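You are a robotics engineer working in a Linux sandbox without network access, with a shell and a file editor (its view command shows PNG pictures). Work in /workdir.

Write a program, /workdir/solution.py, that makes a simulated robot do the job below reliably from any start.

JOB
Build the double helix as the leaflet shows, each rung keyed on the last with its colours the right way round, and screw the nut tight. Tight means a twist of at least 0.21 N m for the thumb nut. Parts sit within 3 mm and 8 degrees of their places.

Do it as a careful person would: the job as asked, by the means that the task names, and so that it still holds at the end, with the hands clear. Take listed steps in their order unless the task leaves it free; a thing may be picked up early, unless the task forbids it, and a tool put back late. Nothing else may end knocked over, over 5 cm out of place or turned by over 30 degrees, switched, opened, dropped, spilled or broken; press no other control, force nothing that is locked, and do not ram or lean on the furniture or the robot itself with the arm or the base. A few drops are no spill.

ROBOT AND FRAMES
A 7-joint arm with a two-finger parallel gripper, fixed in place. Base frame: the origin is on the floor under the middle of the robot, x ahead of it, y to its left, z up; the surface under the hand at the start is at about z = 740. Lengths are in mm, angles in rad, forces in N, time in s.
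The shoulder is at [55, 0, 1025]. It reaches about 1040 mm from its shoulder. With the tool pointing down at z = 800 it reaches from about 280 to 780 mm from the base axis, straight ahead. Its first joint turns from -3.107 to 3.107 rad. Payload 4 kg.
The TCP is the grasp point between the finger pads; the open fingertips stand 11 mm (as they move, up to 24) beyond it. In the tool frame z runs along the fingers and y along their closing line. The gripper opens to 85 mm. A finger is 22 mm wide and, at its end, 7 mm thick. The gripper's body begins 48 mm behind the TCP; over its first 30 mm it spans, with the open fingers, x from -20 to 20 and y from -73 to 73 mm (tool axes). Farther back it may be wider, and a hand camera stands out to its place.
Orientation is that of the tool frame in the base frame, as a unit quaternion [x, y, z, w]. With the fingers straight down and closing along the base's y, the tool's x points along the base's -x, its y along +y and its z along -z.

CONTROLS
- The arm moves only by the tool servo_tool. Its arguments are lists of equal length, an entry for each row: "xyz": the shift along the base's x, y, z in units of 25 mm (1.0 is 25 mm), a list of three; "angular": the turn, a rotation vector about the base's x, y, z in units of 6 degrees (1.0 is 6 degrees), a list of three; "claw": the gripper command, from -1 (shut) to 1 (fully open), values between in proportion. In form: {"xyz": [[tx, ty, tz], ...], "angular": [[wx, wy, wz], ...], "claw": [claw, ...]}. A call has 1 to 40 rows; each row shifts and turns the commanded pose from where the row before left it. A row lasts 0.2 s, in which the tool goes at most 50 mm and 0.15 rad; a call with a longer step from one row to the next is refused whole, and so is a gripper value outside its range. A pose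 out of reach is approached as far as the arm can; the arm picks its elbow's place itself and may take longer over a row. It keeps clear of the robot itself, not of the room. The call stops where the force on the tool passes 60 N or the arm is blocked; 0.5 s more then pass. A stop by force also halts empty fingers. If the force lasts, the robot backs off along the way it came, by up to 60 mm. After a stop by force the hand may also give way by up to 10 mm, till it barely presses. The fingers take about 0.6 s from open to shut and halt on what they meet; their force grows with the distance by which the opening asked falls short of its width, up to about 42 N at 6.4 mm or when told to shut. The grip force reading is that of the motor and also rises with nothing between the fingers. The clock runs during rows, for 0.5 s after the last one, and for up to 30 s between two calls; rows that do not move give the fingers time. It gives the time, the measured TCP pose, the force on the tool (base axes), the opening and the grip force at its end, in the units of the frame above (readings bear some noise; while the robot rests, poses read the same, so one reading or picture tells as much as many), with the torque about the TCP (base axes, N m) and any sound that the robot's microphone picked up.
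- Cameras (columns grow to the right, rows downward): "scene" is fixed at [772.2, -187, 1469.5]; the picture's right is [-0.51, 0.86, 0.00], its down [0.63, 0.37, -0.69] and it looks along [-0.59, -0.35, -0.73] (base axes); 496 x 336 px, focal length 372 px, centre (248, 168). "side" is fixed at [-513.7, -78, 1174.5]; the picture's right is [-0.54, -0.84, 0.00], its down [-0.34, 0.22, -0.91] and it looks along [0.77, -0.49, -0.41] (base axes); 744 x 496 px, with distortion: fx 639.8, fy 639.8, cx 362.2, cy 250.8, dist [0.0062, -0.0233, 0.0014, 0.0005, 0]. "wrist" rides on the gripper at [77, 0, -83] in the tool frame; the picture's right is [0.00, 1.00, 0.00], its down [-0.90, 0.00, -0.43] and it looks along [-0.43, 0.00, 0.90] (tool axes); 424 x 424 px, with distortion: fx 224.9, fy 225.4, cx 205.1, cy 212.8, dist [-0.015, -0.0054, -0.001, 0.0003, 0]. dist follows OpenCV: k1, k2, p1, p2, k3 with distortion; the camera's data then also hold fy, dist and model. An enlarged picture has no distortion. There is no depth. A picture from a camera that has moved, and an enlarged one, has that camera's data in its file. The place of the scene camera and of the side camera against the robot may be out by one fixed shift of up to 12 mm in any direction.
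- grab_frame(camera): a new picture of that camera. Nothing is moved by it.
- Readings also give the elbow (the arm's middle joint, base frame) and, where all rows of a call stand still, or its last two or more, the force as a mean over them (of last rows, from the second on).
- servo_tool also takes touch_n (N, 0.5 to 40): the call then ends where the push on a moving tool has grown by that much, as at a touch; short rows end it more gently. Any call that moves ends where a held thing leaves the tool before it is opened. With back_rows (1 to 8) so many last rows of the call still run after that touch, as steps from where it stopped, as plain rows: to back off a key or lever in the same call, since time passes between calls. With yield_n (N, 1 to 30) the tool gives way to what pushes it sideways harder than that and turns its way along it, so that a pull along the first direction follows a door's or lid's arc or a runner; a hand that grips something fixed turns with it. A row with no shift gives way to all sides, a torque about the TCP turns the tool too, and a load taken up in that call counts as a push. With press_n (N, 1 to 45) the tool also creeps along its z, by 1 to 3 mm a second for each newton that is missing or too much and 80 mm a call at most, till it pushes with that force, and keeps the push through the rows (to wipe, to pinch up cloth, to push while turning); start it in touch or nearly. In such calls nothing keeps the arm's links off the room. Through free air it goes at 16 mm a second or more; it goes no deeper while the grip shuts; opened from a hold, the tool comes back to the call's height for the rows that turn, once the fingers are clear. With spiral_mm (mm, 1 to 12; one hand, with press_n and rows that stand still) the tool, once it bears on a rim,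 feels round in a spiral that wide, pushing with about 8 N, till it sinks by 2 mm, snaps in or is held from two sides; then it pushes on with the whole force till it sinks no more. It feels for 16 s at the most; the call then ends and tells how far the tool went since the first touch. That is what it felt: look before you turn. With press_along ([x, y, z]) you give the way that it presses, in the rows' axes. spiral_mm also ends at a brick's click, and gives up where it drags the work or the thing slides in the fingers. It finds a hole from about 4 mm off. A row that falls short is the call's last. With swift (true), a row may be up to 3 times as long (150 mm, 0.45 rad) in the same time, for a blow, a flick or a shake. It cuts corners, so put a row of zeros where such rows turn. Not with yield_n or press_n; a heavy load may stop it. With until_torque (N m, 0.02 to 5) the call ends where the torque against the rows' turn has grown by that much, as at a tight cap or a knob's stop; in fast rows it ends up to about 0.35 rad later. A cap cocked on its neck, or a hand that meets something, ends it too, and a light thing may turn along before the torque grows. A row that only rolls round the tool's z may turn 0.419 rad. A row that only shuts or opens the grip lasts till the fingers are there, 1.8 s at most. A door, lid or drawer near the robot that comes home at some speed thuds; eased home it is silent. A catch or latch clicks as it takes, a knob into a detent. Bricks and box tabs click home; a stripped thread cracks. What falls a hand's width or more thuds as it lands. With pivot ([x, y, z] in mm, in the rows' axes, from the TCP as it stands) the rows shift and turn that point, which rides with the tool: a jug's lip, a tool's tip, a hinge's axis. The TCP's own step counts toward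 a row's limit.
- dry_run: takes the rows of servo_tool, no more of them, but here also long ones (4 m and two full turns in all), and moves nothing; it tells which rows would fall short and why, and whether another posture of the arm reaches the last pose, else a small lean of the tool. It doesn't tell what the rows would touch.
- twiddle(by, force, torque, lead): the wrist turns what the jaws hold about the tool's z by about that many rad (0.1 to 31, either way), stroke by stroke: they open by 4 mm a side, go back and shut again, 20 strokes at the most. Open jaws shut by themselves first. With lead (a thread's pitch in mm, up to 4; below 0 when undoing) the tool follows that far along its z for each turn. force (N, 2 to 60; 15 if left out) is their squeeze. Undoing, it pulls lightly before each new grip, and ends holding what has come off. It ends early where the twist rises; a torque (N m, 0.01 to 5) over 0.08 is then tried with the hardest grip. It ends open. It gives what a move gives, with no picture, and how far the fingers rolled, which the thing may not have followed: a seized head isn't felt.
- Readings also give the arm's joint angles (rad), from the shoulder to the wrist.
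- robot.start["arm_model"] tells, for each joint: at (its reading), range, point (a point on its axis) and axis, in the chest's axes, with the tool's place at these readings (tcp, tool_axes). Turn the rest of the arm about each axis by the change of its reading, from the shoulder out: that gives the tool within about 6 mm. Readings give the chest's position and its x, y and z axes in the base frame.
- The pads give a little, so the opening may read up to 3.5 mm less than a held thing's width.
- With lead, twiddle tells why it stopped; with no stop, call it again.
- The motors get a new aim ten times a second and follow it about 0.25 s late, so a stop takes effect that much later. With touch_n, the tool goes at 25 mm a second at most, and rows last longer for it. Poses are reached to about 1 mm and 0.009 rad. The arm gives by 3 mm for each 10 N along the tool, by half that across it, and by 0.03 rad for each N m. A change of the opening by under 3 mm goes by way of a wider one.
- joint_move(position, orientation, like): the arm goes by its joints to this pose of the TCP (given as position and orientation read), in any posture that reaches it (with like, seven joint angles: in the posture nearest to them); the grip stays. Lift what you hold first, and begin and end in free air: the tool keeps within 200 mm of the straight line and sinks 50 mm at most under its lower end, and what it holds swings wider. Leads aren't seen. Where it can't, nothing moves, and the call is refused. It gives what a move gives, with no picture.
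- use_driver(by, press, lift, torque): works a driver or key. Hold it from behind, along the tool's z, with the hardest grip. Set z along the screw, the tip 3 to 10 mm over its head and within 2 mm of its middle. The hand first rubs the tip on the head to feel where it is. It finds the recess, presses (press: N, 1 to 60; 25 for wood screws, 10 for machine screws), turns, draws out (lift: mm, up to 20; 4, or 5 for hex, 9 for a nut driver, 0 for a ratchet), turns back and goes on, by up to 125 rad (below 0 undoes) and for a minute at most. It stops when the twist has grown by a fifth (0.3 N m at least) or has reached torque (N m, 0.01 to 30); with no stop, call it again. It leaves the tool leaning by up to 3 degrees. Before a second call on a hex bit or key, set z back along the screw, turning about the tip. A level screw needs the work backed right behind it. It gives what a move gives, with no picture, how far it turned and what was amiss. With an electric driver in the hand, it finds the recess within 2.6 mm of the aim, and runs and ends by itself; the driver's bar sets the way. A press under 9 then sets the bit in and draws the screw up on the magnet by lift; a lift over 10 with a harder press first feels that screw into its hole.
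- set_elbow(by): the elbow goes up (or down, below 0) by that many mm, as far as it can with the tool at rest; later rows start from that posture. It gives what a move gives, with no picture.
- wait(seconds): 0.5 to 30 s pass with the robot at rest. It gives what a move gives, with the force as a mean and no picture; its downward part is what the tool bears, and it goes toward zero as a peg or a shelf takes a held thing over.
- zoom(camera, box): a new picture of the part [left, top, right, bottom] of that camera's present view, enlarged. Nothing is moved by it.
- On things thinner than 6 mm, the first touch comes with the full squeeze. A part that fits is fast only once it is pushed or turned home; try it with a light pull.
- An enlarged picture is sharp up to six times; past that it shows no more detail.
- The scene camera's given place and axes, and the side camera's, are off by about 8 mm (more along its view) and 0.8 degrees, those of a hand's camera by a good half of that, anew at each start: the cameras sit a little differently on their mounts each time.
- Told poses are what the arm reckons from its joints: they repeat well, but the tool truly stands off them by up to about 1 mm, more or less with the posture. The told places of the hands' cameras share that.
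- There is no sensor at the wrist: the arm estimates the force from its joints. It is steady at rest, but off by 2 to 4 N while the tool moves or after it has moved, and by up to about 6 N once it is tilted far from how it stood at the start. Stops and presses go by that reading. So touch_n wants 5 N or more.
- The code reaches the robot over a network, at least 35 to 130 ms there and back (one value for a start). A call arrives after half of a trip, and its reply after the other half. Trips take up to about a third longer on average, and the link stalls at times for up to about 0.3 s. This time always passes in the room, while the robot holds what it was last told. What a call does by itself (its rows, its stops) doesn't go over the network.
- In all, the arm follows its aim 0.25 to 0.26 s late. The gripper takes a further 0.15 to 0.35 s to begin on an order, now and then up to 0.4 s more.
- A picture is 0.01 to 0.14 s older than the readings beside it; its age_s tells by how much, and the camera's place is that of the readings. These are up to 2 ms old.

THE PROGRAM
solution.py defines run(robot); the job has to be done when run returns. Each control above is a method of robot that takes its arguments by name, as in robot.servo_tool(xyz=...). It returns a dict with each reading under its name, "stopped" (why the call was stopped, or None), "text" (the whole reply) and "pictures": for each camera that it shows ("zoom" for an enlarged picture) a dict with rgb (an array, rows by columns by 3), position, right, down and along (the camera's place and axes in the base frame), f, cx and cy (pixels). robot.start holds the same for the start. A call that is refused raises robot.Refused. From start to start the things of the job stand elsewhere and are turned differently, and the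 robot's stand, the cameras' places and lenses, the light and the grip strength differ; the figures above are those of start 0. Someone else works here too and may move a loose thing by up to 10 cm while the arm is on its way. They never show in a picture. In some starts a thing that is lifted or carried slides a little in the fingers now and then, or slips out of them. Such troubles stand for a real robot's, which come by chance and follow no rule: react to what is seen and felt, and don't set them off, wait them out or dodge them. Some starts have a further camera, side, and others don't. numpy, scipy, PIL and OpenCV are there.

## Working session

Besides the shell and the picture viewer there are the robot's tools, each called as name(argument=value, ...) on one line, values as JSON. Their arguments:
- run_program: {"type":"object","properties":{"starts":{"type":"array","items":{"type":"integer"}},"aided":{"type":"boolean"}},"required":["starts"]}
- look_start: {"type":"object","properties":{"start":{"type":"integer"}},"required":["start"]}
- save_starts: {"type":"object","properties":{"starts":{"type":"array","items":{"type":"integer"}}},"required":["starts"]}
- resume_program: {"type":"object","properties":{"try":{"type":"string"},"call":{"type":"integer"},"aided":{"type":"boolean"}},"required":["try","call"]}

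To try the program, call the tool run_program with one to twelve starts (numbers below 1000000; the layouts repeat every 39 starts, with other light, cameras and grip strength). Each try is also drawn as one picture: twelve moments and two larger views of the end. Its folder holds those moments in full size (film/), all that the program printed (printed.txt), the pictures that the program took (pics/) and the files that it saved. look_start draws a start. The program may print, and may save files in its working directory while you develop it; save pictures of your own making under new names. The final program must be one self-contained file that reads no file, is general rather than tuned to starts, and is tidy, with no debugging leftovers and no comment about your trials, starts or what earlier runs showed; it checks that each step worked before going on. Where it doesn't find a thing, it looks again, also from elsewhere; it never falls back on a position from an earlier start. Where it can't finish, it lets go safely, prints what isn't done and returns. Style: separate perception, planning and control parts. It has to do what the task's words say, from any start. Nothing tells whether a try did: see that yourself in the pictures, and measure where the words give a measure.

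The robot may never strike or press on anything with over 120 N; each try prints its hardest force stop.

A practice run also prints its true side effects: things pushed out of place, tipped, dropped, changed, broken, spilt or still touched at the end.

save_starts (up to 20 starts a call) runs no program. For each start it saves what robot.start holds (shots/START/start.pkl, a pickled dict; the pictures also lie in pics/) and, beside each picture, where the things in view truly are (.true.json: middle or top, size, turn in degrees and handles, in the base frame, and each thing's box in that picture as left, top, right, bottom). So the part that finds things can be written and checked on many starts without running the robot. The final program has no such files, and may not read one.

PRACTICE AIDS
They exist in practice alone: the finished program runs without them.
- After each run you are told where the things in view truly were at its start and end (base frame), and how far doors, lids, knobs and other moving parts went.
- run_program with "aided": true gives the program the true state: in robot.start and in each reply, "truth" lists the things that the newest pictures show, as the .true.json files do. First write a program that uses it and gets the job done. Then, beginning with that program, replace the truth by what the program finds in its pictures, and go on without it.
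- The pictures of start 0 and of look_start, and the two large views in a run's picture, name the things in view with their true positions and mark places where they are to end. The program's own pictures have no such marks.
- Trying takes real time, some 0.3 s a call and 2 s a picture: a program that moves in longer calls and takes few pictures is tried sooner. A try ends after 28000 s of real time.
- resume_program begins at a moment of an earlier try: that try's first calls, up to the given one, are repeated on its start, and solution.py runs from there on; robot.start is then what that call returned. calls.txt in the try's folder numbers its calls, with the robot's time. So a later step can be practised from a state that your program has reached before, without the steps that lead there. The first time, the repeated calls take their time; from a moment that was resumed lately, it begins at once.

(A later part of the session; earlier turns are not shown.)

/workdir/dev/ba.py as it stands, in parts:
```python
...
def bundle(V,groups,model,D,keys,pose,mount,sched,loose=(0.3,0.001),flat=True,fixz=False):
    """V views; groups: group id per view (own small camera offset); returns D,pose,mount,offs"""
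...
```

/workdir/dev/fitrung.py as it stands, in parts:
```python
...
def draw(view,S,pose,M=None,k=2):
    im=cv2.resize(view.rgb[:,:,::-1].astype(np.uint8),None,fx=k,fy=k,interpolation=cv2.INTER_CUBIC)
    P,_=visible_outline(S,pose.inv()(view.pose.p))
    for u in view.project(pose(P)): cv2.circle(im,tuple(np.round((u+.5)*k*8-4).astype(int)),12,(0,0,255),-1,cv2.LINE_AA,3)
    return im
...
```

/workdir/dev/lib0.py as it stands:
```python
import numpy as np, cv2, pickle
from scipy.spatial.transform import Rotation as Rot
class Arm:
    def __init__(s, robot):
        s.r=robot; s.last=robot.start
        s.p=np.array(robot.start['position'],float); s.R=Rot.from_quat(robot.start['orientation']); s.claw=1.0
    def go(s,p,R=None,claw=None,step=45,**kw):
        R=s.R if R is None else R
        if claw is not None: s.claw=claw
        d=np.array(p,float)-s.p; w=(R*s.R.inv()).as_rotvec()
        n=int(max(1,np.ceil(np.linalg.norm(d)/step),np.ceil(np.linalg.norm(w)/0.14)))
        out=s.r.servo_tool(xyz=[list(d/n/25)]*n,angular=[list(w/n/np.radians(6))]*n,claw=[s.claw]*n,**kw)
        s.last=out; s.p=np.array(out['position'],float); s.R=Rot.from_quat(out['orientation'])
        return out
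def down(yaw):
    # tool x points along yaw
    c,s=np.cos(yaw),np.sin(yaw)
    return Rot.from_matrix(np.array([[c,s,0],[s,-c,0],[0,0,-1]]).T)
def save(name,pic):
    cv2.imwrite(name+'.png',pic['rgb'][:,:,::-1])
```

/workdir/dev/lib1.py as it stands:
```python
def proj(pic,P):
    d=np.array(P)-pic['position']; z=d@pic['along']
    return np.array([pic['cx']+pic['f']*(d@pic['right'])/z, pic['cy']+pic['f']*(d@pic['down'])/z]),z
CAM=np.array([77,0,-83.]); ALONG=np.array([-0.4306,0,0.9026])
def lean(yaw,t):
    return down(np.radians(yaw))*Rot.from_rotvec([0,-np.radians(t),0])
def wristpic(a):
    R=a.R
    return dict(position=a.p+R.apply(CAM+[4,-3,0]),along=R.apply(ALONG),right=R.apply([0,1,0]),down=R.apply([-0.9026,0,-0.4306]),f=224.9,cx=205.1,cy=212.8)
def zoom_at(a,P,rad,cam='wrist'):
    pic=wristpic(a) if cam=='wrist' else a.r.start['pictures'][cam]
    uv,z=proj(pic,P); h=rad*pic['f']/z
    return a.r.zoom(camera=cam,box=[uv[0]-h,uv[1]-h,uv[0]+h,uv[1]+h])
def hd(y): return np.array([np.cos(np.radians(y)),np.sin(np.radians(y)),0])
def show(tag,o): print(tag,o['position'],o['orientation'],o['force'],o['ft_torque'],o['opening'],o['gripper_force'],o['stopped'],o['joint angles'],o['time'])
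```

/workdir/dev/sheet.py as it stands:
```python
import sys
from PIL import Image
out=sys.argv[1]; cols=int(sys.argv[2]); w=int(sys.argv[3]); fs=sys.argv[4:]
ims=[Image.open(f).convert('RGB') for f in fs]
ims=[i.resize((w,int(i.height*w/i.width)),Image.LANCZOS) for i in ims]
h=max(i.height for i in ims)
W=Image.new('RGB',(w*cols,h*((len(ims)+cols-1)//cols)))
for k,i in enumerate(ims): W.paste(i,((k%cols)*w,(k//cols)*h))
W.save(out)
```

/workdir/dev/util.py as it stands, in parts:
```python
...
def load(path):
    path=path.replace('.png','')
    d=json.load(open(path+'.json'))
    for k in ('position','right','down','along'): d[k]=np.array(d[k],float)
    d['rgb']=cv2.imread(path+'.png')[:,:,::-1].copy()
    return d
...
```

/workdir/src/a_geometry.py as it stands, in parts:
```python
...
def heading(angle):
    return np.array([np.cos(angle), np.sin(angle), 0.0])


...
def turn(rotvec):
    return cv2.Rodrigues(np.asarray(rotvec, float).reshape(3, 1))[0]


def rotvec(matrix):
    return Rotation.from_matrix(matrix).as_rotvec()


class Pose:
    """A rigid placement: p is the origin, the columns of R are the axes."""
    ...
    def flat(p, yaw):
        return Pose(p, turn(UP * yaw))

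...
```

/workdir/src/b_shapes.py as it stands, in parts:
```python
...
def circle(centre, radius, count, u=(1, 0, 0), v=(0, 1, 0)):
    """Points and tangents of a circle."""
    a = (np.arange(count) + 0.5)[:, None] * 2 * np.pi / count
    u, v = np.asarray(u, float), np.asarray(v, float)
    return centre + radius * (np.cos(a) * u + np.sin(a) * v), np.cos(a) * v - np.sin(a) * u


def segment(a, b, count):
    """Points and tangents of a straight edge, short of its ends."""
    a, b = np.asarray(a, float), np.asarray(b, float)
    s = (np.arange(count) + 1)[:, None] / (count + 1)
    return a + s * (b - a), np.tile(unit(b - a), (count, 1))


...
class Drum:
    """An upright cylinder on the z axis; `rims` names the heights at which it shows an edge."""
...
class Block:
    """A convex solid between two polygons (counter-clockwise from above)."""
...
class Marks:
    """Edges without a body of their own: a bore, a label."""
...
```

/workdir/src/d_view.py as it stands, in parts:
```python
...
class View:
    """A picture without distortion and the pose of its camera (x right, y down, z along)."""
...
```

run_program(starts=[0], aided=true)

```text
start 0: the program ran to its end; ended at 48 s after 52 calls; force stops 0; side effects: none; picture: runs/005_start0/film.png
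truly, at the start (base frame, mm): helix stand middle [178.0, -559.0, 847.0], turned -75.0 degrees; red and yellow rung middle [282.0, -351.0, 752.0], turned 82.0 degrees; green and blue rung middle [-152.0, -507.0, 752.0], turned -149.0 degrees; red and yellow rung middle [23.0, -546.0, 753.0], turned -89.0 degrees; green and blue rung middle [550.0, -512.0, 753.0], turned -75.0 degrees; green and blue rung middle [176.0, -363.0, 753.0], turned -20.0 degrees; red and yellow rung middle [311.0, -576.0, 753.0], turned 95.0 degrees; green and blue rung middle [18.0, -367.0, 753.0], turned 120.0 degrees; red and yellow rung middle [-46.0, -586.0, 753.0], turned -98.0 degrees; red and yellow rung middle [402.0, -553.0, 753.0], turned -86.0 degrees; green and blue rung middle [417.0, -370.0, 753.0], turned -81.0 degrees; thumb nut middle [375.0, -681.0, 749.0], turned 58.0 degrees; helix leaflet middle [68.0, -816.0, 873.0], turned 166.0 degrees
truly, at the end (base frame, mm): helix stand middle [178.0, -559.0, 847.0], turned -75.0 degrees; red and yellow rung middle [282.0, -351.0, 752.0], turned 82.0 degrees; green and blue rung middle [-152.0, -507.0, 752.0], turned -149.0 degrees; red and yellow rung middle [23.0, -546.0, 753.0], turned -89.0 degrees; green and blue rung middle [550.0, -512.0, 753.0], turned -75.0 degrees; green and blue rung middle [176.0, -363.0, 753.0], turned -20.0 degrees; red and yellow rung middle [311.0, -576.0, 753.0], turned 95.0 degrees; green and blue rung middle [18.0, -367.0, 753.0], turned 120.0 degrees; red and yellow rung middle [-46.0, -586.0, 753.0], turned -98.0 degrees; red and yellow rung middle [402.0, -553.0, 753.0], turned -86.0 degrees; green and blue rung middle [417.0, -370.0, 753.0], turned -81.0 degrees; thumb nut middle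 [375.0, -681.0, 749.0], turned 58.0 degrees; short thermometer middle [738.0, -671.0, 848.0], turned 180.0 degrees; helix leaflet middle [68.0, -816.0, 873.0], turned 166.0 degrees; drilled block middle [735.0, -640.0, 762.0], turned 180.0 degrees; short thermometer middle [735.0, -607.0, 848.0], turned 180.0 degrees
136, 1.583, -0.234, 0.953, -2.581] 11.7
v [158.3, -524.2, 1039.7] [0.492, 0.853, -0.088, 0.15] [0.1, 1.4, -1.4] [-0.42, -0.09, -0.03] 85.2 0.0 None [-1.367, 0.323, 0.14, 1.552, -0.232, 0.962, -2.594] 12.6
v [167.5, -542.1, 989.2] [0.493, 0.853, -0.084, 0.152] [-0.7, 0.0, -0.6] [-0.13, -0.09, 0.29] 85.2 0.0 None [-1.363, 0.41, 0.136, 1.592, -0.272, 0.845, -2.56] 14.0
v [188.1, -539.3, 1000.0] [0.859, 0.504, -0.077, 0.046] [0.4, 0.5, 1.3] [-0.22, 0.07, 0.12] 85.2 0.1 None [-0.721, 1.335, 2.199, 1.339, -1.47, 2.047, -3.056] 17.4
v [138.6, -568.0, 1020.7] [-0.084, 0.982, 0.013, 0.169] [0.5, 1.6, 1.9] [-0.37, 0.2, -0.04] 85.2 0.0 None [-1.178, 0.869, 1.134, 1.0, -1.051, 1.847, -0.974] 21.6
v [179.4, -558.8, 1020.0] [-0.085, 0.993, -0.008, -0.086] [-0.7, 0.2, 0.2] [0.05, -0.18, 0.1] 85.2 0.0 None [-0.78, 0.918, 1.353, 1.018, -0.747, 1.677, -1.164] 23.3
v [97.4, -571.7, 899.2] [-0.086, 0.981, 0.014, 0.172] [-0.4, 1.0, 1.1] [-0.34, -0.19, -0.01] 85.2 0.1 None [-1.223, 0.997, 1.077, 1.196, -1.087, 1.651, -0.752] 26.1
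v [98.8, -573.6, 810.6] [-0.084, 0.981, 0.015, 0.176] [-0.3, -0.1, 0.7] [-0.15, 0.02, 0.27] 85.2 0.1 None [-1.23, 1.115, 1.023, 1.269, -1.168, 1.525, -0.665] 27.3
n [355.7, -645.4, 920.9] [0.494, 0.852, -0.086, 0.151] [0.2, 0.8, -0.1] [-0.16, -0.26, 0.14] 85.2 0.0 None [-0.674, 1.091, 1.325, 1.108, -1.26, 1.314, -2.436] 35.1
n [365.1, -664.1, 799.9] [0.489, 0.855, -0.09, 0.15] [0.0, -0.1, -0.6] [-0.17, -0.18, 0.15] 85.2 0.0 None [-0.696, 1.265, 1.236, 1.133, -1.388, 1.148, -2.368] 36.7
n [367.4, -641.5, 779.1] [0.628, 0.748, -0.138, 0.165] [0.4, 0.0, -0.2] [-0.03, -0.2, 0.16] 85.2 0.1 None [-0.529, 1.3, 1.274, 1.332, -1.424, 0.963, -2.677] 38.7
n [397.8, -700.2, 829.9] [0.338, 0.926, -0.06, 0.158] [-0.3, 1.2, -1.4] [-0.33, -0.34, 0.14] 85.2 0.1 None [-0.885, 1.279, 1.164, 0.735, -1.337, 1.306, -2.253] 40.6
claw [398.3, -700.1, 830.1] [0.339, 0.925, -0.059, 0.16] [0.6, 0.8, 0.2] [-0.34, -0.19, 0.04] 85.2 0.0 None [-0.883, 1.278, 1.164, 0.742, -1.34, 1.302, -2.25] 42.1
claw [398.3, -700.1, 830.0] [0.339, 0.925, -0.059, 0.16] [0.2, 0.7, 0.1] [-0.35, -0.3, 0.06] 34.4 0.0 None [-0.883, 1.278, 1.164, 0.742, -1.34, 1.302, -2.25] 44.2
claw [398.3, -700.1, 830.0] [0.339, 0.925, -0.059, 0.16] [-0.4, 0.6, -0.2] [-0.26, -0.35, 0.13] 15.1 0.0 None [-0.883, 1.278, 1.164, 0.742, -1.34, 1.302, -2.25] 46.1
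claw [398.3, -700.1, 830.0] [0.339, 0.925, -0.059, 0.16] [-0.3, 1.1, -0.2] [-0.32, -0.32, 0.1] 0.0 30.6 None [-0.883, 1.278, 1.164, 0.742, -1.34, 1.302, -2.25] 48.0
```

```bash
cd /workdir; head -14 runs/005_start0/printed.txt; F=($(ls runs/005_start0/pics/*zoom.png)); python3 dev/sheet.py dev/a.png 6 320 ${F[@]}
```

```text
[ 153.         -515.69872981 1040.        ]
move [153.1, -516.4, 1039.8] [0.494, 0.852, -0.088, 0.151] [-0.8, 0.8, 0.2] [-0.3, -0.17, 0.1] 85.2 0.1 None [-1.347, 0.304, 0.178, 1.58, -0.25, 0.958, -2.573] 2.2
wait [152.8, -515.9, 1039.5] [0.492, 0.853, -0.088, 0.151] [-0.5, -0.1, -1.0] [-0.18, -0.27, 0.15] 85.2 0.1 None [-1.382, 0.304, 0.131, 1.581, -0.232, 0.955, -2.583] 3.8
zero [152.8, -515.9, 1039.5] [0.492, 0.853, -0.088, 0.151] [-0.4, -0.5, -0.7] [-0.1, -0.19, 0.13] 85.2 0.1 None [-1.382, 0.304, 0.131, 1.581, -0.232, 0.955, -2.583] 4.6
zero [152.8, -515.9, 1039.5] [0.492, 0.853, -0.088, 0.151] [-0.3, -0.2, -0.5] [-0.13, -0.15, 0.1] 85.2 0.0 None [-1.382, 0.304, 0.131, 1.581, -0.232, 0.955, -2.583] 5.4
[0.3, 0, 0] [152.8, -515.9, 1039.5] [0.492, 0.853, -0.088, 0.151] [-0.5, 0.0, -0.5] [-0.18, -0.15, 0.12] 85.2 0.1 None [-1.382, 0.304, 0.131, 1.581, -0.232, 0.955, -2.583] 6.2
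[0.3, 0, 0] [152.8, -515.9, 1039.5] [0.492, 0.853, -0.088, 0.151] [-0.6, 0.2, -0.6] [-0.21, -0.21, 0.06] 85.2 0.1 None [-1.382, 0.304, 0.131, 1.58, -0.232, 0.955, -2.583] 7.0
[-0.3, 0, 0] [152.8, -515.9, 1039.5] [0.492, 0.853, -0.088, 0.151] [-0.4, -0.1, -0.5] [-0.15, -0.16, 0.06] 85.2 0.0 None [-1.382, 0.304, 0.131, 1.58, -0.232, 0.955, -2.583] 7.8
[0, 0.2, 0] [152.8, -515.9, 1039.5] [0.492, 0.853, -0.088, 0.151] [-0.4, -0.2, -0.6] [-0.16, -0.15, 0.08] 85.2 0.0 None [-1.382, 0.304, 0.131, 1.58, -0.232, 0.955, -2.583] 8.6
[0, -0.5, 0] [152.8, -515.9, 1039.5] [0.492, 0.853, -0.088, 0.151] [-0.4, -0.4, -0.1] [-0.11, -0.13, 0.13] 85.2 0.0 None [-1.382, 0.304, 0.131, 1.58, -0.232, 0.955, -2.583] 9.3
[0, 0, -0.3] [152.8, -515.9, 1039.5] [0.492, 0.853, -0.088, 0.151] [-0.5, -0.2, -0.2] [-0.16, -0.15, 0.21] 85.2 0.1 None [-1.382, 0.304, 0.131, 1.581, -0.232, 0.955, -2.583] 10.2
[0, 0, -10] [152.9, -516.1, 1029.1] [0.492, 0.853, -0.088, 0.151] [-0.9, 0.0, 0.9] [-0.1, -0.3, 0.22] 85.2 0.0 None [-1.382, 0.311, 0.131, 1.604, -0.239, 0.923, -2.573] 10.9
[0, 0, 10] [152.8, -515.6, 1039.1] [0.492, 0.853, -0.088, 0.151] [0.4, 1.3, -1.4] [-0.4, -0.14, -0.03] 85.2 0.0 None [-1.377, 0.302, 0.136, 1.583, -0.234, 0.953, -2.581] 11.7
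v [158.3, -524.2, 1039.7] [0.492, 0.853, -0.088, 0.15] [0.1, 1.4, -1.4] [-0.42, -0.09, -0.03] 85.2 0.0 None [-1.367, 0.323, 0.14, 1.552, -0.232, 0.962, -2.594] 12.6
```

View /workdir/dev/a.png

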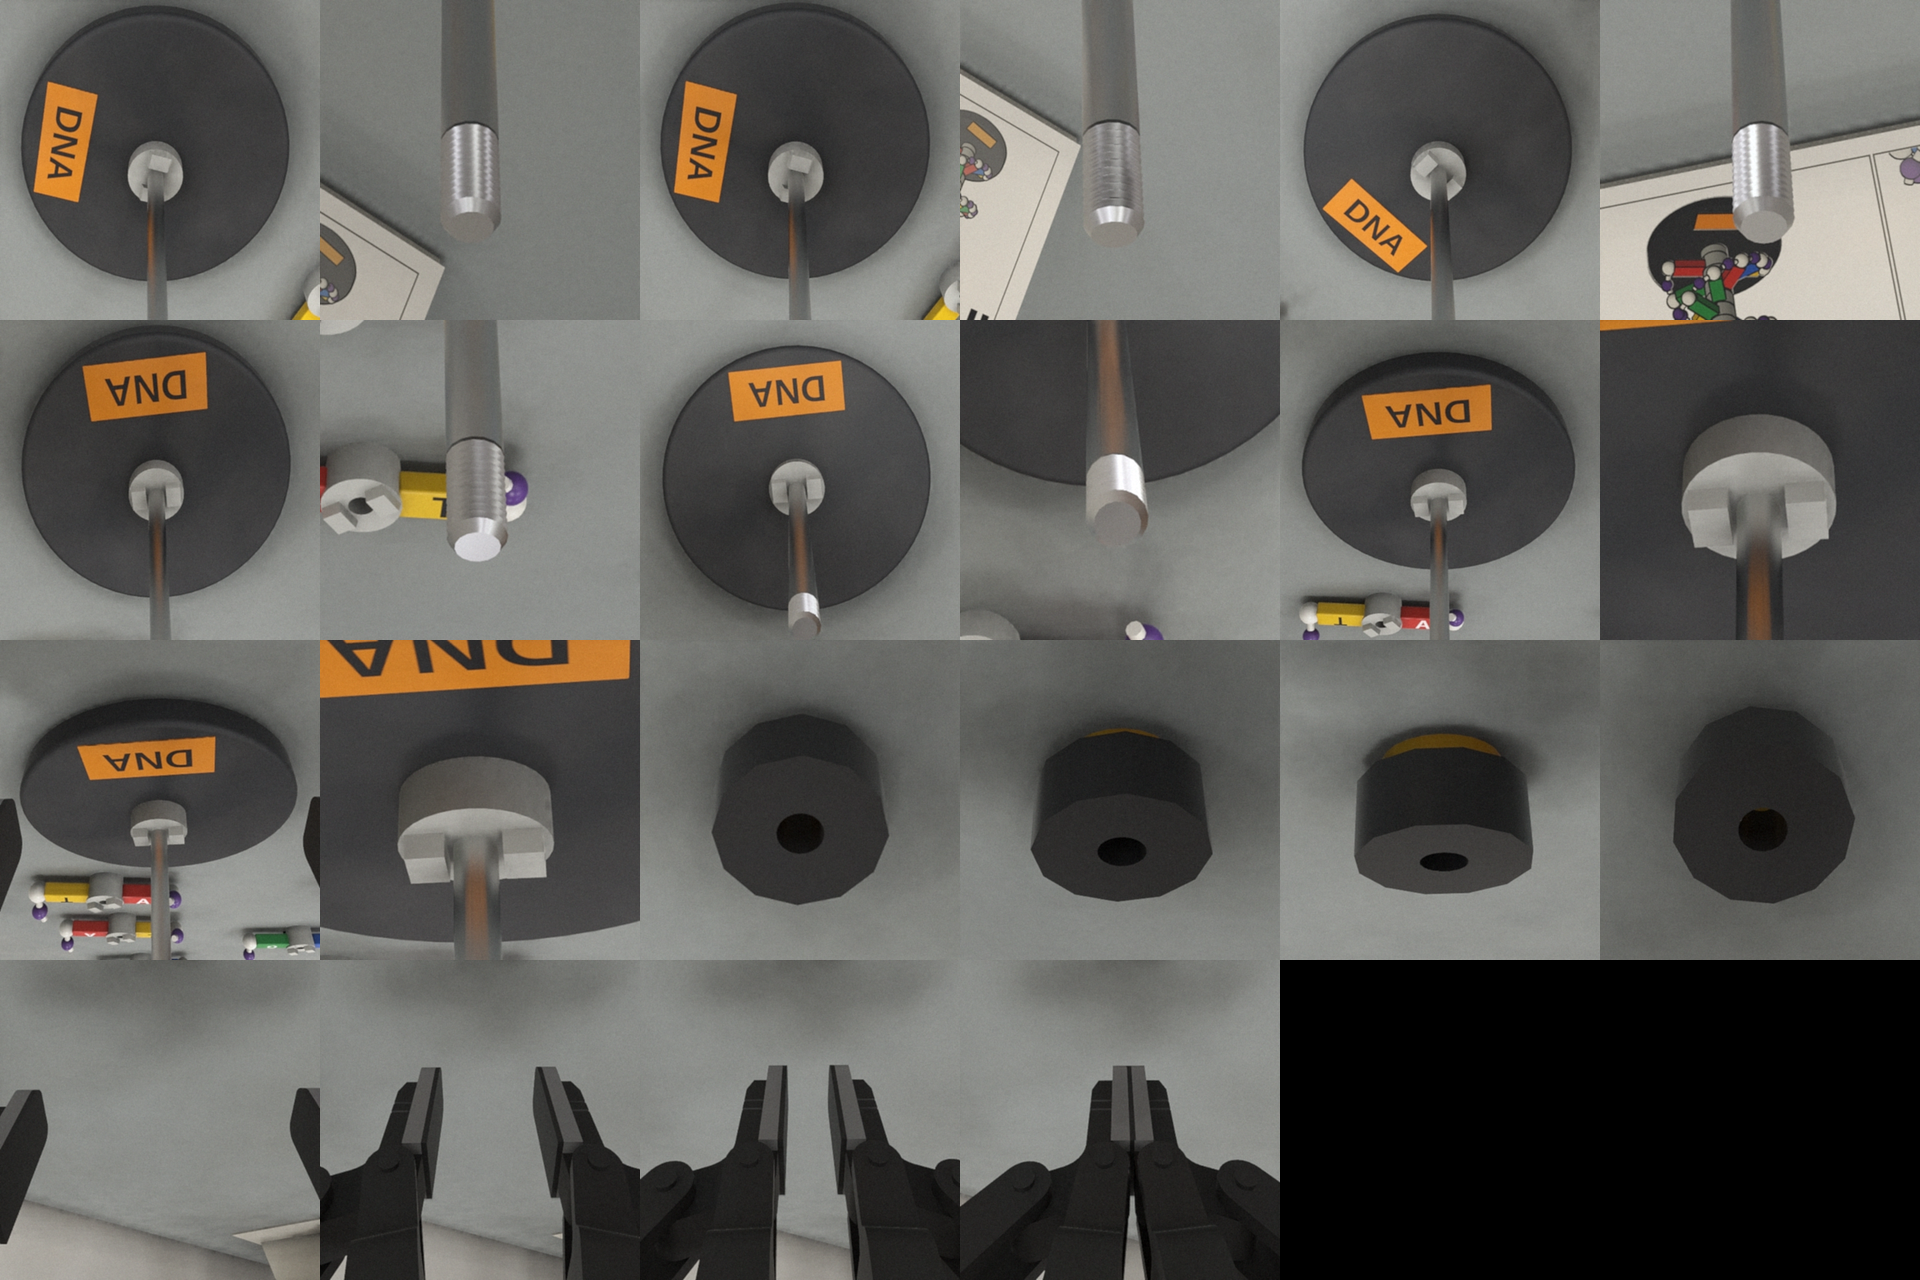

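```bash
cd /workdir; cat dev/lib0.py dev/lib1.py > solution.py; cat >> solution.py <<'EOF'
def run(robot):
    np.set_printoptions(suppress=True,precision=2,linewidth=200)
    a=Arm(robot)
    S=np.array([178,-559,740.])
    T=S+hd(150)*50+[0,0,300]
    o=a.go(T,lean(150,20))
    Z=[[0,0,0]]
    def sv(rows,**kw):
        o=robot.servo_tool(xyz=[list(np.array(r)/25) for r in rows],angular=Z*len(rows),claw=[1]*len(rows),**kw)
        return np.array(o['position'])-T,o
    print('first',np.array(o['position'])-T)
    print('x steps',[tuple(map(float,np.round(sv([[.3,0,0]])[0],1))) for i in range(8)])
    print('-x steps',[tuple(map(float,np.round(sv([[-.3,0,0]])[0],1))) for i in range(8)])
    print('y steps',[tuple(map(float,np.round(sv([[0,.3,0]])[0],1))) for i in range(8)])
    print('-y steps',[tuple(map(float,np.round(sv([[0,-.3,0]])[0],1))) for i in range(8)])
    print('zigzag',[tuple(map(float,np.round(sv([[0,0,s*10]])[0],1))) for s in (1,-1)*5])
    print('updown',[tuple(map(float,np.round(sv([[0,0,6],[0,0,0],[0,0,-3],[0,0,-3]])[0],1))) for s in range(5)])
    print('down2',[tuple(map(float,np.round(sv([[0,0,-2]])[0],1))) for s in range(10)])
    print('down1x4',[tuple(map(float,np.round(sv([[0,0,-1]]*4)[0],1))) for s in range(5)])
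    print('touch',[tuple(map(float,np.round(sv([[0,0,-4]]*2,touch_n=8)[0],1))) for s in range(3)])
    o=sv([[0,0,16]]*4)[1]; show('up',o)
    for i in range(3): show('w',robot.wait(seconds=1))
    o=robot.set_elbow(by=100); print(np.array(o['position'])-T,o['text'])
    o=robot.dry_run(xyz=[[0,-20,0]],angular=Z,claw=[1]); print({k:v for k,v in o.items() if k!='truth'})
    q=np.array(o.get('joint angles',[-1.4,.3,0,1.55,-.2,.95,-2.2]))
    o=robot.joint_move(position=list(T),orientation=list(lean(20,20).as_quat()),like=[-1.4,.3,0,1.55,-.2,1.2,2.0]); print(o['text'])
    print(sv([[0,0,0]])[0], sv([[0,0,10]])[0])
    o=robot.zoom(camera='wrist',box=[-50,0,250,300]); print(o['text'],{k:(v.shape if k=='rgb' else v) for k,v in o['pictures']['zoom'].items()})
    o=robot.zoom(camera='wrist',box=[0,0,424,424]); print(o['text'],{k:(v.shape if k=='rgb' else v) for k,v in o['pictures']['zoom'].items()})
    o=robot.grab_frame(camera='wrist'); print(o['text'],list(o),{k:(v.shape if k=='rgb' else v) for k,v in o['pictures']['wrist'].items()})
EOF
```

```text
(no output)
```

run_program(starts=[0], aided=true)

```text
start 0: the program crashed; ended at 80 s after 76 calls; force stops 0; side effects: none; picture: runs/006_start0/film.png
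truly, at the start (base frame, mm): helix stand middle [178.0, -559.0, 847.0], turned -75.0 degrees; red and yellow rung middle [282.0, -351.0, 752.0], turned 82.0 degrees; green and blue rung middle [-152.0, -507.0, 752.0], turned -149.0 degrees; red and yellow rung middle [23.0, -546.0, 753.0], turned -89.0 degrees; green and blue rung middle [550.0, -512.0, 753.0], turned -75.0 degrees; green and blue rung middle [176.0, -363.0, 753.0], turned -20.0 degrees; red and yellow rung middle [311.0, -576.0, 753.0], turned 95.0 degrees; green and blue rung middle [18.0, -367.0, 753.0], turned 120.0 degrees; red and yellow rung middle [-46.0, -586.0, 753.0], turned -98.0 degrees; red and yellow rung middle [402.0, -553.0, 753.0], turned -86.0 degrees; green and blue rung middle [417.0, -370.0, 753.0], turned -81.0 degrees; thumb nut middle [375.0, -681.0, 749.0], turned 58.0 degrees; helix leaflet middle [68.0, -816.0, 873.0], turned 166.0 degrees
truly, at the end (base frame, mm): helix stand middle [178.0, -559.0, 847.0], turned -75.0 degrees; red and yellow rung middle [282.0, -351.0, 752.0], turned 82.0 degrees; green and blue rung middle [-152.0, -507.0, 752.0], turned -149.0 degrees; red and yellow rung middle [23.0, -546.0, 753.0], turned -89.0 degrees; green and blue rung middle [550.0, -512.0, 753.0], turned -75.0 degrees; green and blue rung middle [176.0, -363.0, 753.0], turned -20.0 degrees; red and yellow rung middle [311.0, -576.0, 753.0], turned 95.0 degrees; green and blue rung middle [18.0, -367.0, 753.0], turned 120.0 degrees; red and yellow rung middle [-46.0, -586.0, 753.0], turned -98.0 degrees; red and yellow rung middle [402.0, -553.0, 753.0], turned -86.0 degrees; green and blue rung middle [417.0, -370.0, 753.0], turned -81.0 degrees; thumb nut middle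 [375.0, -681.0, 749.0], turned 58.0 degrees; helix leaflet middle [68.0, -816.0, 873.0], turned 166.0 degrees
951, -0.045, 0.169] [0.8, 1.1, -1.1] [-0.26, -0.19, 0.02] 85.2 0.0 None [-1.597, 0.429, 0.023, 1.386, -0.347, 1.18, -1.939] 61.6
w [134.1, -533.5, 1040.0] [0.255, 0.951, -0.044, 0.17] [0.7, 1.5, -0.2] [-0.33, -0.04, 0.13] 85.2 0.1 None [-1.599, 0.431, 0.023, 1.388, -0.349, 1.18, -1.937] 63.2
w [134.1, -533.5, 1040.0] [0.255, 0.951, -0.044, 0.17] [0.5, 1.4, -0.2] [-0.3, -0.07, 0.16] 85.2 0.0 None [-1.599, 0.431, 0.023, 1.388, -0.349, 1.18, -1.937] 64.8
w [134.1, -533.5, 1040.0] [0.255, 0.951, -0.044, 0.17] [-0.1, 1.5, 0.1] [-0.27, -0.19, 0.11] 85.2 0.1 None [-1.599, 0.431, 0.023, 1.388, -0.349, 1.18, -1.937] 66.4
[-0.6  0.5  0. ] time: 67.3
position: [134.1, -533.5, 1040.0]
orientation: [0.255, 0.951, -0.044, 0.17]
force: [0.0, 1.6, 0.2]
ft_torque: [-0.27, -0.14, 0.09]
opening: 85.2
gripper_force: 0.0
joint angles: [-1.599, 0.431, 0.023, 1.388, -0.349, 1.18, -1.937]
elbow: [49.9, -175.9, 1407.0]
out of reach, approached as far as the arm can: row 1
chest position: [-0.0, 0.1, 1024.9]
chest axes: [[1.0, 0.0, 0.0], [0.0, 1.0, 0.0], [0.0, 0.0, 1.0]]
{'stopped': None, 'text': 'would fall short: row 1 (row 1: joint 4 at its end (1 is at the shoulder); short by 311.0 mm and 0.0 rad; no clear posture reaches the last pose from here)', 'would fall short': 'row 1 (row 1: joint 4 at its end (1 is at the shoulder); short by 311.0 mm and 0.0 rad; no clear posture reaches the last pose from here)', 'pictures': {}}
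time: 78.6
position: [134.5, -533.7, 1040.8]
orientation: [0.97, 0.17, -0.171, 0.032]
force: [-0.4, -0.1, -0.4]
ft_torque: [0.04, -0.1, 0.16]
opening: 85.2
gripper_force: 0.0
joint angles: [-1.033, 0.548, 0.365, 1.215, 0.164, 1.363, 1.663]
elbow: [167.9, -193.0, 1383.0]
chest position: [-0.0, 0.1, 1024.9]
chest axes: [[1.0, 0.0, 0.0], [0.0, 1.0, 0.0], [0.0, 0.0, 1.0]]
[-0.3  0.2  0.3] [-0.5  0.3  9.6]
Traceback (most recent call last):
  File "solution.py", line 63, in run
    o=robot.zoom(camera='wrist',box=[-50,0,250,300]); print(o['text'],{k:(v.shape if k=='rgb' else v) for k,v in o['pictures']['zoom'].items()})
Refused: -50 is not a number from 0 to 424
```

```bash
cd /workdir; head -c 2600 $(ls -d runs/* | tail -1)/printed.txt
```

```text
first [-0.7  0.   0.1]
x steps [(-0.3, 0.2, 0.3), (0.8, 0.6, 0.2), (0.7, 0.6, 0.3), (1.2, -0.2, 0.2), (1.1, -0.2, 0.2), (2.1, 0.5, 0.3), (2.0, 0.4, 0.4), (2.0, 0.4, 0.3)]
-x steps [(2.0, 0.4, 0.3), (2.0, 0.4, 0.3), (2.0, 0.4, 0.3), (0.9, -0.2, 0.2), (1.1, -0.1, 0.2), (0.4, 0.7, 0.3), (0.5, 0.7, 0.2), (-0.5, 0.1, 0.2)]
y steps [(-0.4, 0.2, 0.1), (-0.4, 0.1, 0.2), (0.0, 1.7, 0.4), (0.0, 1.6, 0.2), (-0.1, 1.6, 0.2), (-0.1, 1.6, 0.3), (-0.6, 2.5, 0.2), (-0.5, 2.4, 0.2)]
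-y steps [(-0.5, 2.4, 0.1), (-0.5, 2.4, 0.2), (0.2, 1.4, 0.2), (0.2, 1.5, 0.2), (0.2, 1.5, 0.2), (0.2, 1.5, 0.2), (-0.4, 0.3, 0.1), (-0.3, 0.5, 0.3)]
zigzag [(-0.5, 0.4, 10.7), (-0.3, 0.3, -0.2), (-0.2, 0.2, 10.5), (-0.4, 0.5, 0.2), (-0.7, 0.6, 11.0), (-0.4, 0.4, -0.3), (-0.5, 0.3, 10.4), (-0.5, 0.2, 0.0), (-0.4, 0.3, 10.3), (-0.8, 0.2, 0.0)]
updown [(-0.1, -0.5, 0.1), (-0.3, -0.4, 0.0), (-0.3, -0.3, 0.1), (-0.4, -0.1, -0.1), (-0.2, -0.2, -0.3)]
down2 [(0.1, 0.0, -1.7), (-0.2, 0.1, -3.9), (-0.4, 0.1, -5.9), (-0.4, 0.1, -8.0), (-0.2, 0.1, -10.0), (-0.1, 0.3, -12.3), (-0.4, 0.2, -13.6), (-0.3, 0.0, -16.4), (-0.3, 0.1, -17.3), (-0.5, 0.2, -19.7)]
down1x4 [(-0.5, 0.2, -23.5), (0.0, 0.3, -27.6), (0.0, 0.0, -31.4), (-0.2, 0.4, -36.0), (-0.1, 0.2, -39.7)]
touch [(0.0, 0.0, -47.9), (0.1, 0.1, -55.7), (0.3, -0.1, -63.6)]
up [134.2, -533.5, 1040.5] [0.255, 0.951, -0.045, 0.169] [0.8, 1.1, -1.1] [-0.26, -0.19, 0.02] 85.2 0.0 None [-1.597, 0.429, 0.023, 1.386, -0.347, 1.18, -1.939] 61.6
w [134.1, -533.5, 1040.0] [0.255, 0.951, -0.044, 0.17] [0.7, 1.5, -0.2] [-0.33, -0.04, 0.13] 85.2 0.1 None [-1.599, 0.431, 0.023, 1.388, -0.349, 1.18, -1.937] 63.2
w [134.1, -533.5, 1040.0] [0.255, 0.951, -0.044, 0.17] [0.5, 1.4, -0.2] [-0.3, -0.07, 0.16] 85.2 0.0 None [-1.599, 0.431, 0.023, 1.388, -0.349, 1.18, -1.937] 64.8
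w [134.1, -533.5, 1040.0] [0.255, 0.951, -0.044, 0.17] [-0.1, 1.5, 0.1] [-0.27, -0.19, 0.11] 85.2 0.1 None [-1.599, 0.431, 0.023, 1.388, -0.349, 1.18, -1.937] 66.4
[-0.6  0.5  0. ] time: 67.3
position: [134.1, -533.5, 1040.0]
orientation: [0.255, 0.951, -0.044, 0.17]
force: [0.0, 1.6, 0.2]
ft_torque: [-0.27, -0.14, 0.09]
opening: 85.2
gripper_force: 0.0
joint angles: [-1.599, 0.431, 0.023, 1.388, -0.349, 1.18, -1.937]
elbow: [49.9, -175.9, 1407.0]
out of reach, approached as far as the arm can: row 1
chest position: [-0.0, 0.1, 1024.9]
chest axes: [[1.0, 0.0, 0.0], [0.0, 1.0, 0.0], [0.0, 0.0, 1.0]]
{'stopped': None, 'text': 'would fall short: row 1 (row 1: joint 4 at its end (1 is at the shoulder); short by 311.0 mm and 0.0 rad; no clear posture reaches the last pose from here)', 'would fall short': '
```

```bash
cd /workdir; cat > dev/fitstand.py <<'EOF'
import sys; sys.path.insert(0,'dev')
from ba import *
DS=dict(R=70,h=14,r0=1.0,h1=13,lx=28,l0=34,l1=60,lz=14.3,cR=14,cz=24,rod=4,tz=199,top=214,tr=3,ch=1.7,k0=5.1,k1=12.3)
def smodel(D):
    lab=[[-D['lx'],-D['l1'],D['lz']],[D['lx'],-D['l1'],D['lz']],[D['lx'],-D['l0'],D['lz']],[-D['lx'],-D['l0'],D['lz']]]
    S=[Drum(D['R'],D['r0'],D['h1'],rims=(D['r0'],D['h1']),count=72),Marks(*[segment(lab[i],lab[(i+1)%4],(12,6)[i%2]) for i in range(4)]),
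       Drum(D['cR'],D['h'],D['cz'],rims=(D['h'],D['cz']),sides=3),Drum(D['rod'],D['cz'],D['tz'],rims=(D['tz'],),count=24,sides=60),
       Drum(D['rod'],D['tz'],D['top']-D['ch'],sides=8),Drum(D['tr'],D['top']-.5,D['top'],rims=(D['top'],),count=24)]
    for y in (0,np.pi):
        S.append(Block.box([D['k0'],-6,D['cz']],[D['k1'],6,D['cz']+4],Pose.flat([0,0,0],y),taper=1.2,counts=(3,4,3,4),creases=True))
    return S
DN=dict(R=16,z0=4,z1=19,bore=4.2,cr=12,c0=0,ph=0)
def nmodel(D):
    ring=lambda z:np.array([D['R']*heading(np.radians(30*i+D['ph']))+UP*z for i in range(12)])
    return [Block(ring(D['z0']),ring(D['z1']),counts=(3,)*12,creases=True),Marks(circle(UP*D['z1'],D['bore'],24)),Drum(D['cr'],D['c0'],D['z0'],rims=(D['c0'],),count=36)]
if __name__=='__main__':
    fs=sorted(glob.glob('runs/005_start0/pics/*zoom.png'))
    V=[View(load(f)) for f in fs[:14]]; G=[i//2 for i in range(14)]
    mount=Pose([-3.096,-4.697,1.881],turn(np.radians([0.251,0.145,0.331])))
    pose=Pose.flat([178,-559,740],np.radians(-75))
    D,pose,mount,offs=bundle(V,G,smodel,DS,['lx','l0','l1','cz','tz'],pose,mount,[4,3,3,2,2,1,1],fixz=True)
    D,pose,mount,offs=bundle(V,G,smodel,D,[k for k in D if k not in('ch',)],pose,mount,[2,1.5,1,1,.6,.6,.4,.4],fixz=True)
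    for o in offs: print(o.p,np.degrees(rotvec(o.R)))
    S=smodel(D); ims=[draw(v,S,pose,k=1) for v in V]
    V=[View(load(f)) for f in fs[14:18]]
    D,pose,m2,offs=bundle(V,[0,1,2,3],nmodel,DN,['R','z0','bore','cr','c0'],Pose.flat([375,-681,740],np.radians(58)),mount,[3,2,2,1.5,1,1,.6,.6,.4,.4],fixz=True)
    ims=[ims[i] for i in (0,1,6,7,10,11,12,13)]+[draw(v,nmodel(D),pose,k=1) for v in V]
    cv2.imwrite('dev/a.png',np.vstack([np.hstack(ims[r*4:r*4+4]) for r in range(3)]))
EOF
time python3 dev/fitstand.py
```

```text
med err 0.47156832061284704 pose [ 177.831 -559.171  740.   ] -74.31376559894566 mount [-3.008 -4.728  2.482] [0.362 0.204 0.274]
{'lx': 28.37, 'l0': 35.78, 'l1': 60.25, 'cz': 24.41, 'tz': 198.48}
med err 0.2505358079661659 pose [ 177.695 -559.312  740.   ] -74.5282876346429 mount [-3.241 -4.477  2.258] [0.279 0.23  0.242]
{'R': 69.88, 'h': 16.09, 'r0': 1.85, 'h1': 13.77, 'lx': 28.16, 'l0': 35.92, 'l1': 60.22, 'lz': 16.73, 'cR': 14.1, 'cz': 26.08, 'rod': 3.96, 'tz': 198.91, 'top': 214.41, 'tr': 2.99, 'k0': 5.14, 'k1': 12.3}
[-0.063  0.041  0.043] [-0.008  0.006  0.015]
[ 0.037 -0.055  0.046] [ 0.011 -0.017 -0.02 ]
[-0.015  0.03  -0.057] [0.014 0.033 0.024]
[ 0.108 -0.086  0.092] [-0.01  -0.005 -0.022]
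[-0.114  0.043 -0.079] [-0.008 -0.028 -0.002]
[0.112 0.092 0.012] [-0.01   0.016  0.002]
[-0.065 -0.064 -0.056] [ 0.011 -0.004  0.003]
med err 0.13083076420560613 pose [ 375.904 -681.022  740.   ] 58.35039886432864 mount [-3.667 -4.462  2.919] [0.187 0.381 0.143]
{'R': 16.01, 'z0': 4.96, 'bore': 4.24, 'cr': 11.45, 'c0': -0.06}
real	0m4.744s
user	0m6.348s
sys	0m0.159s
```

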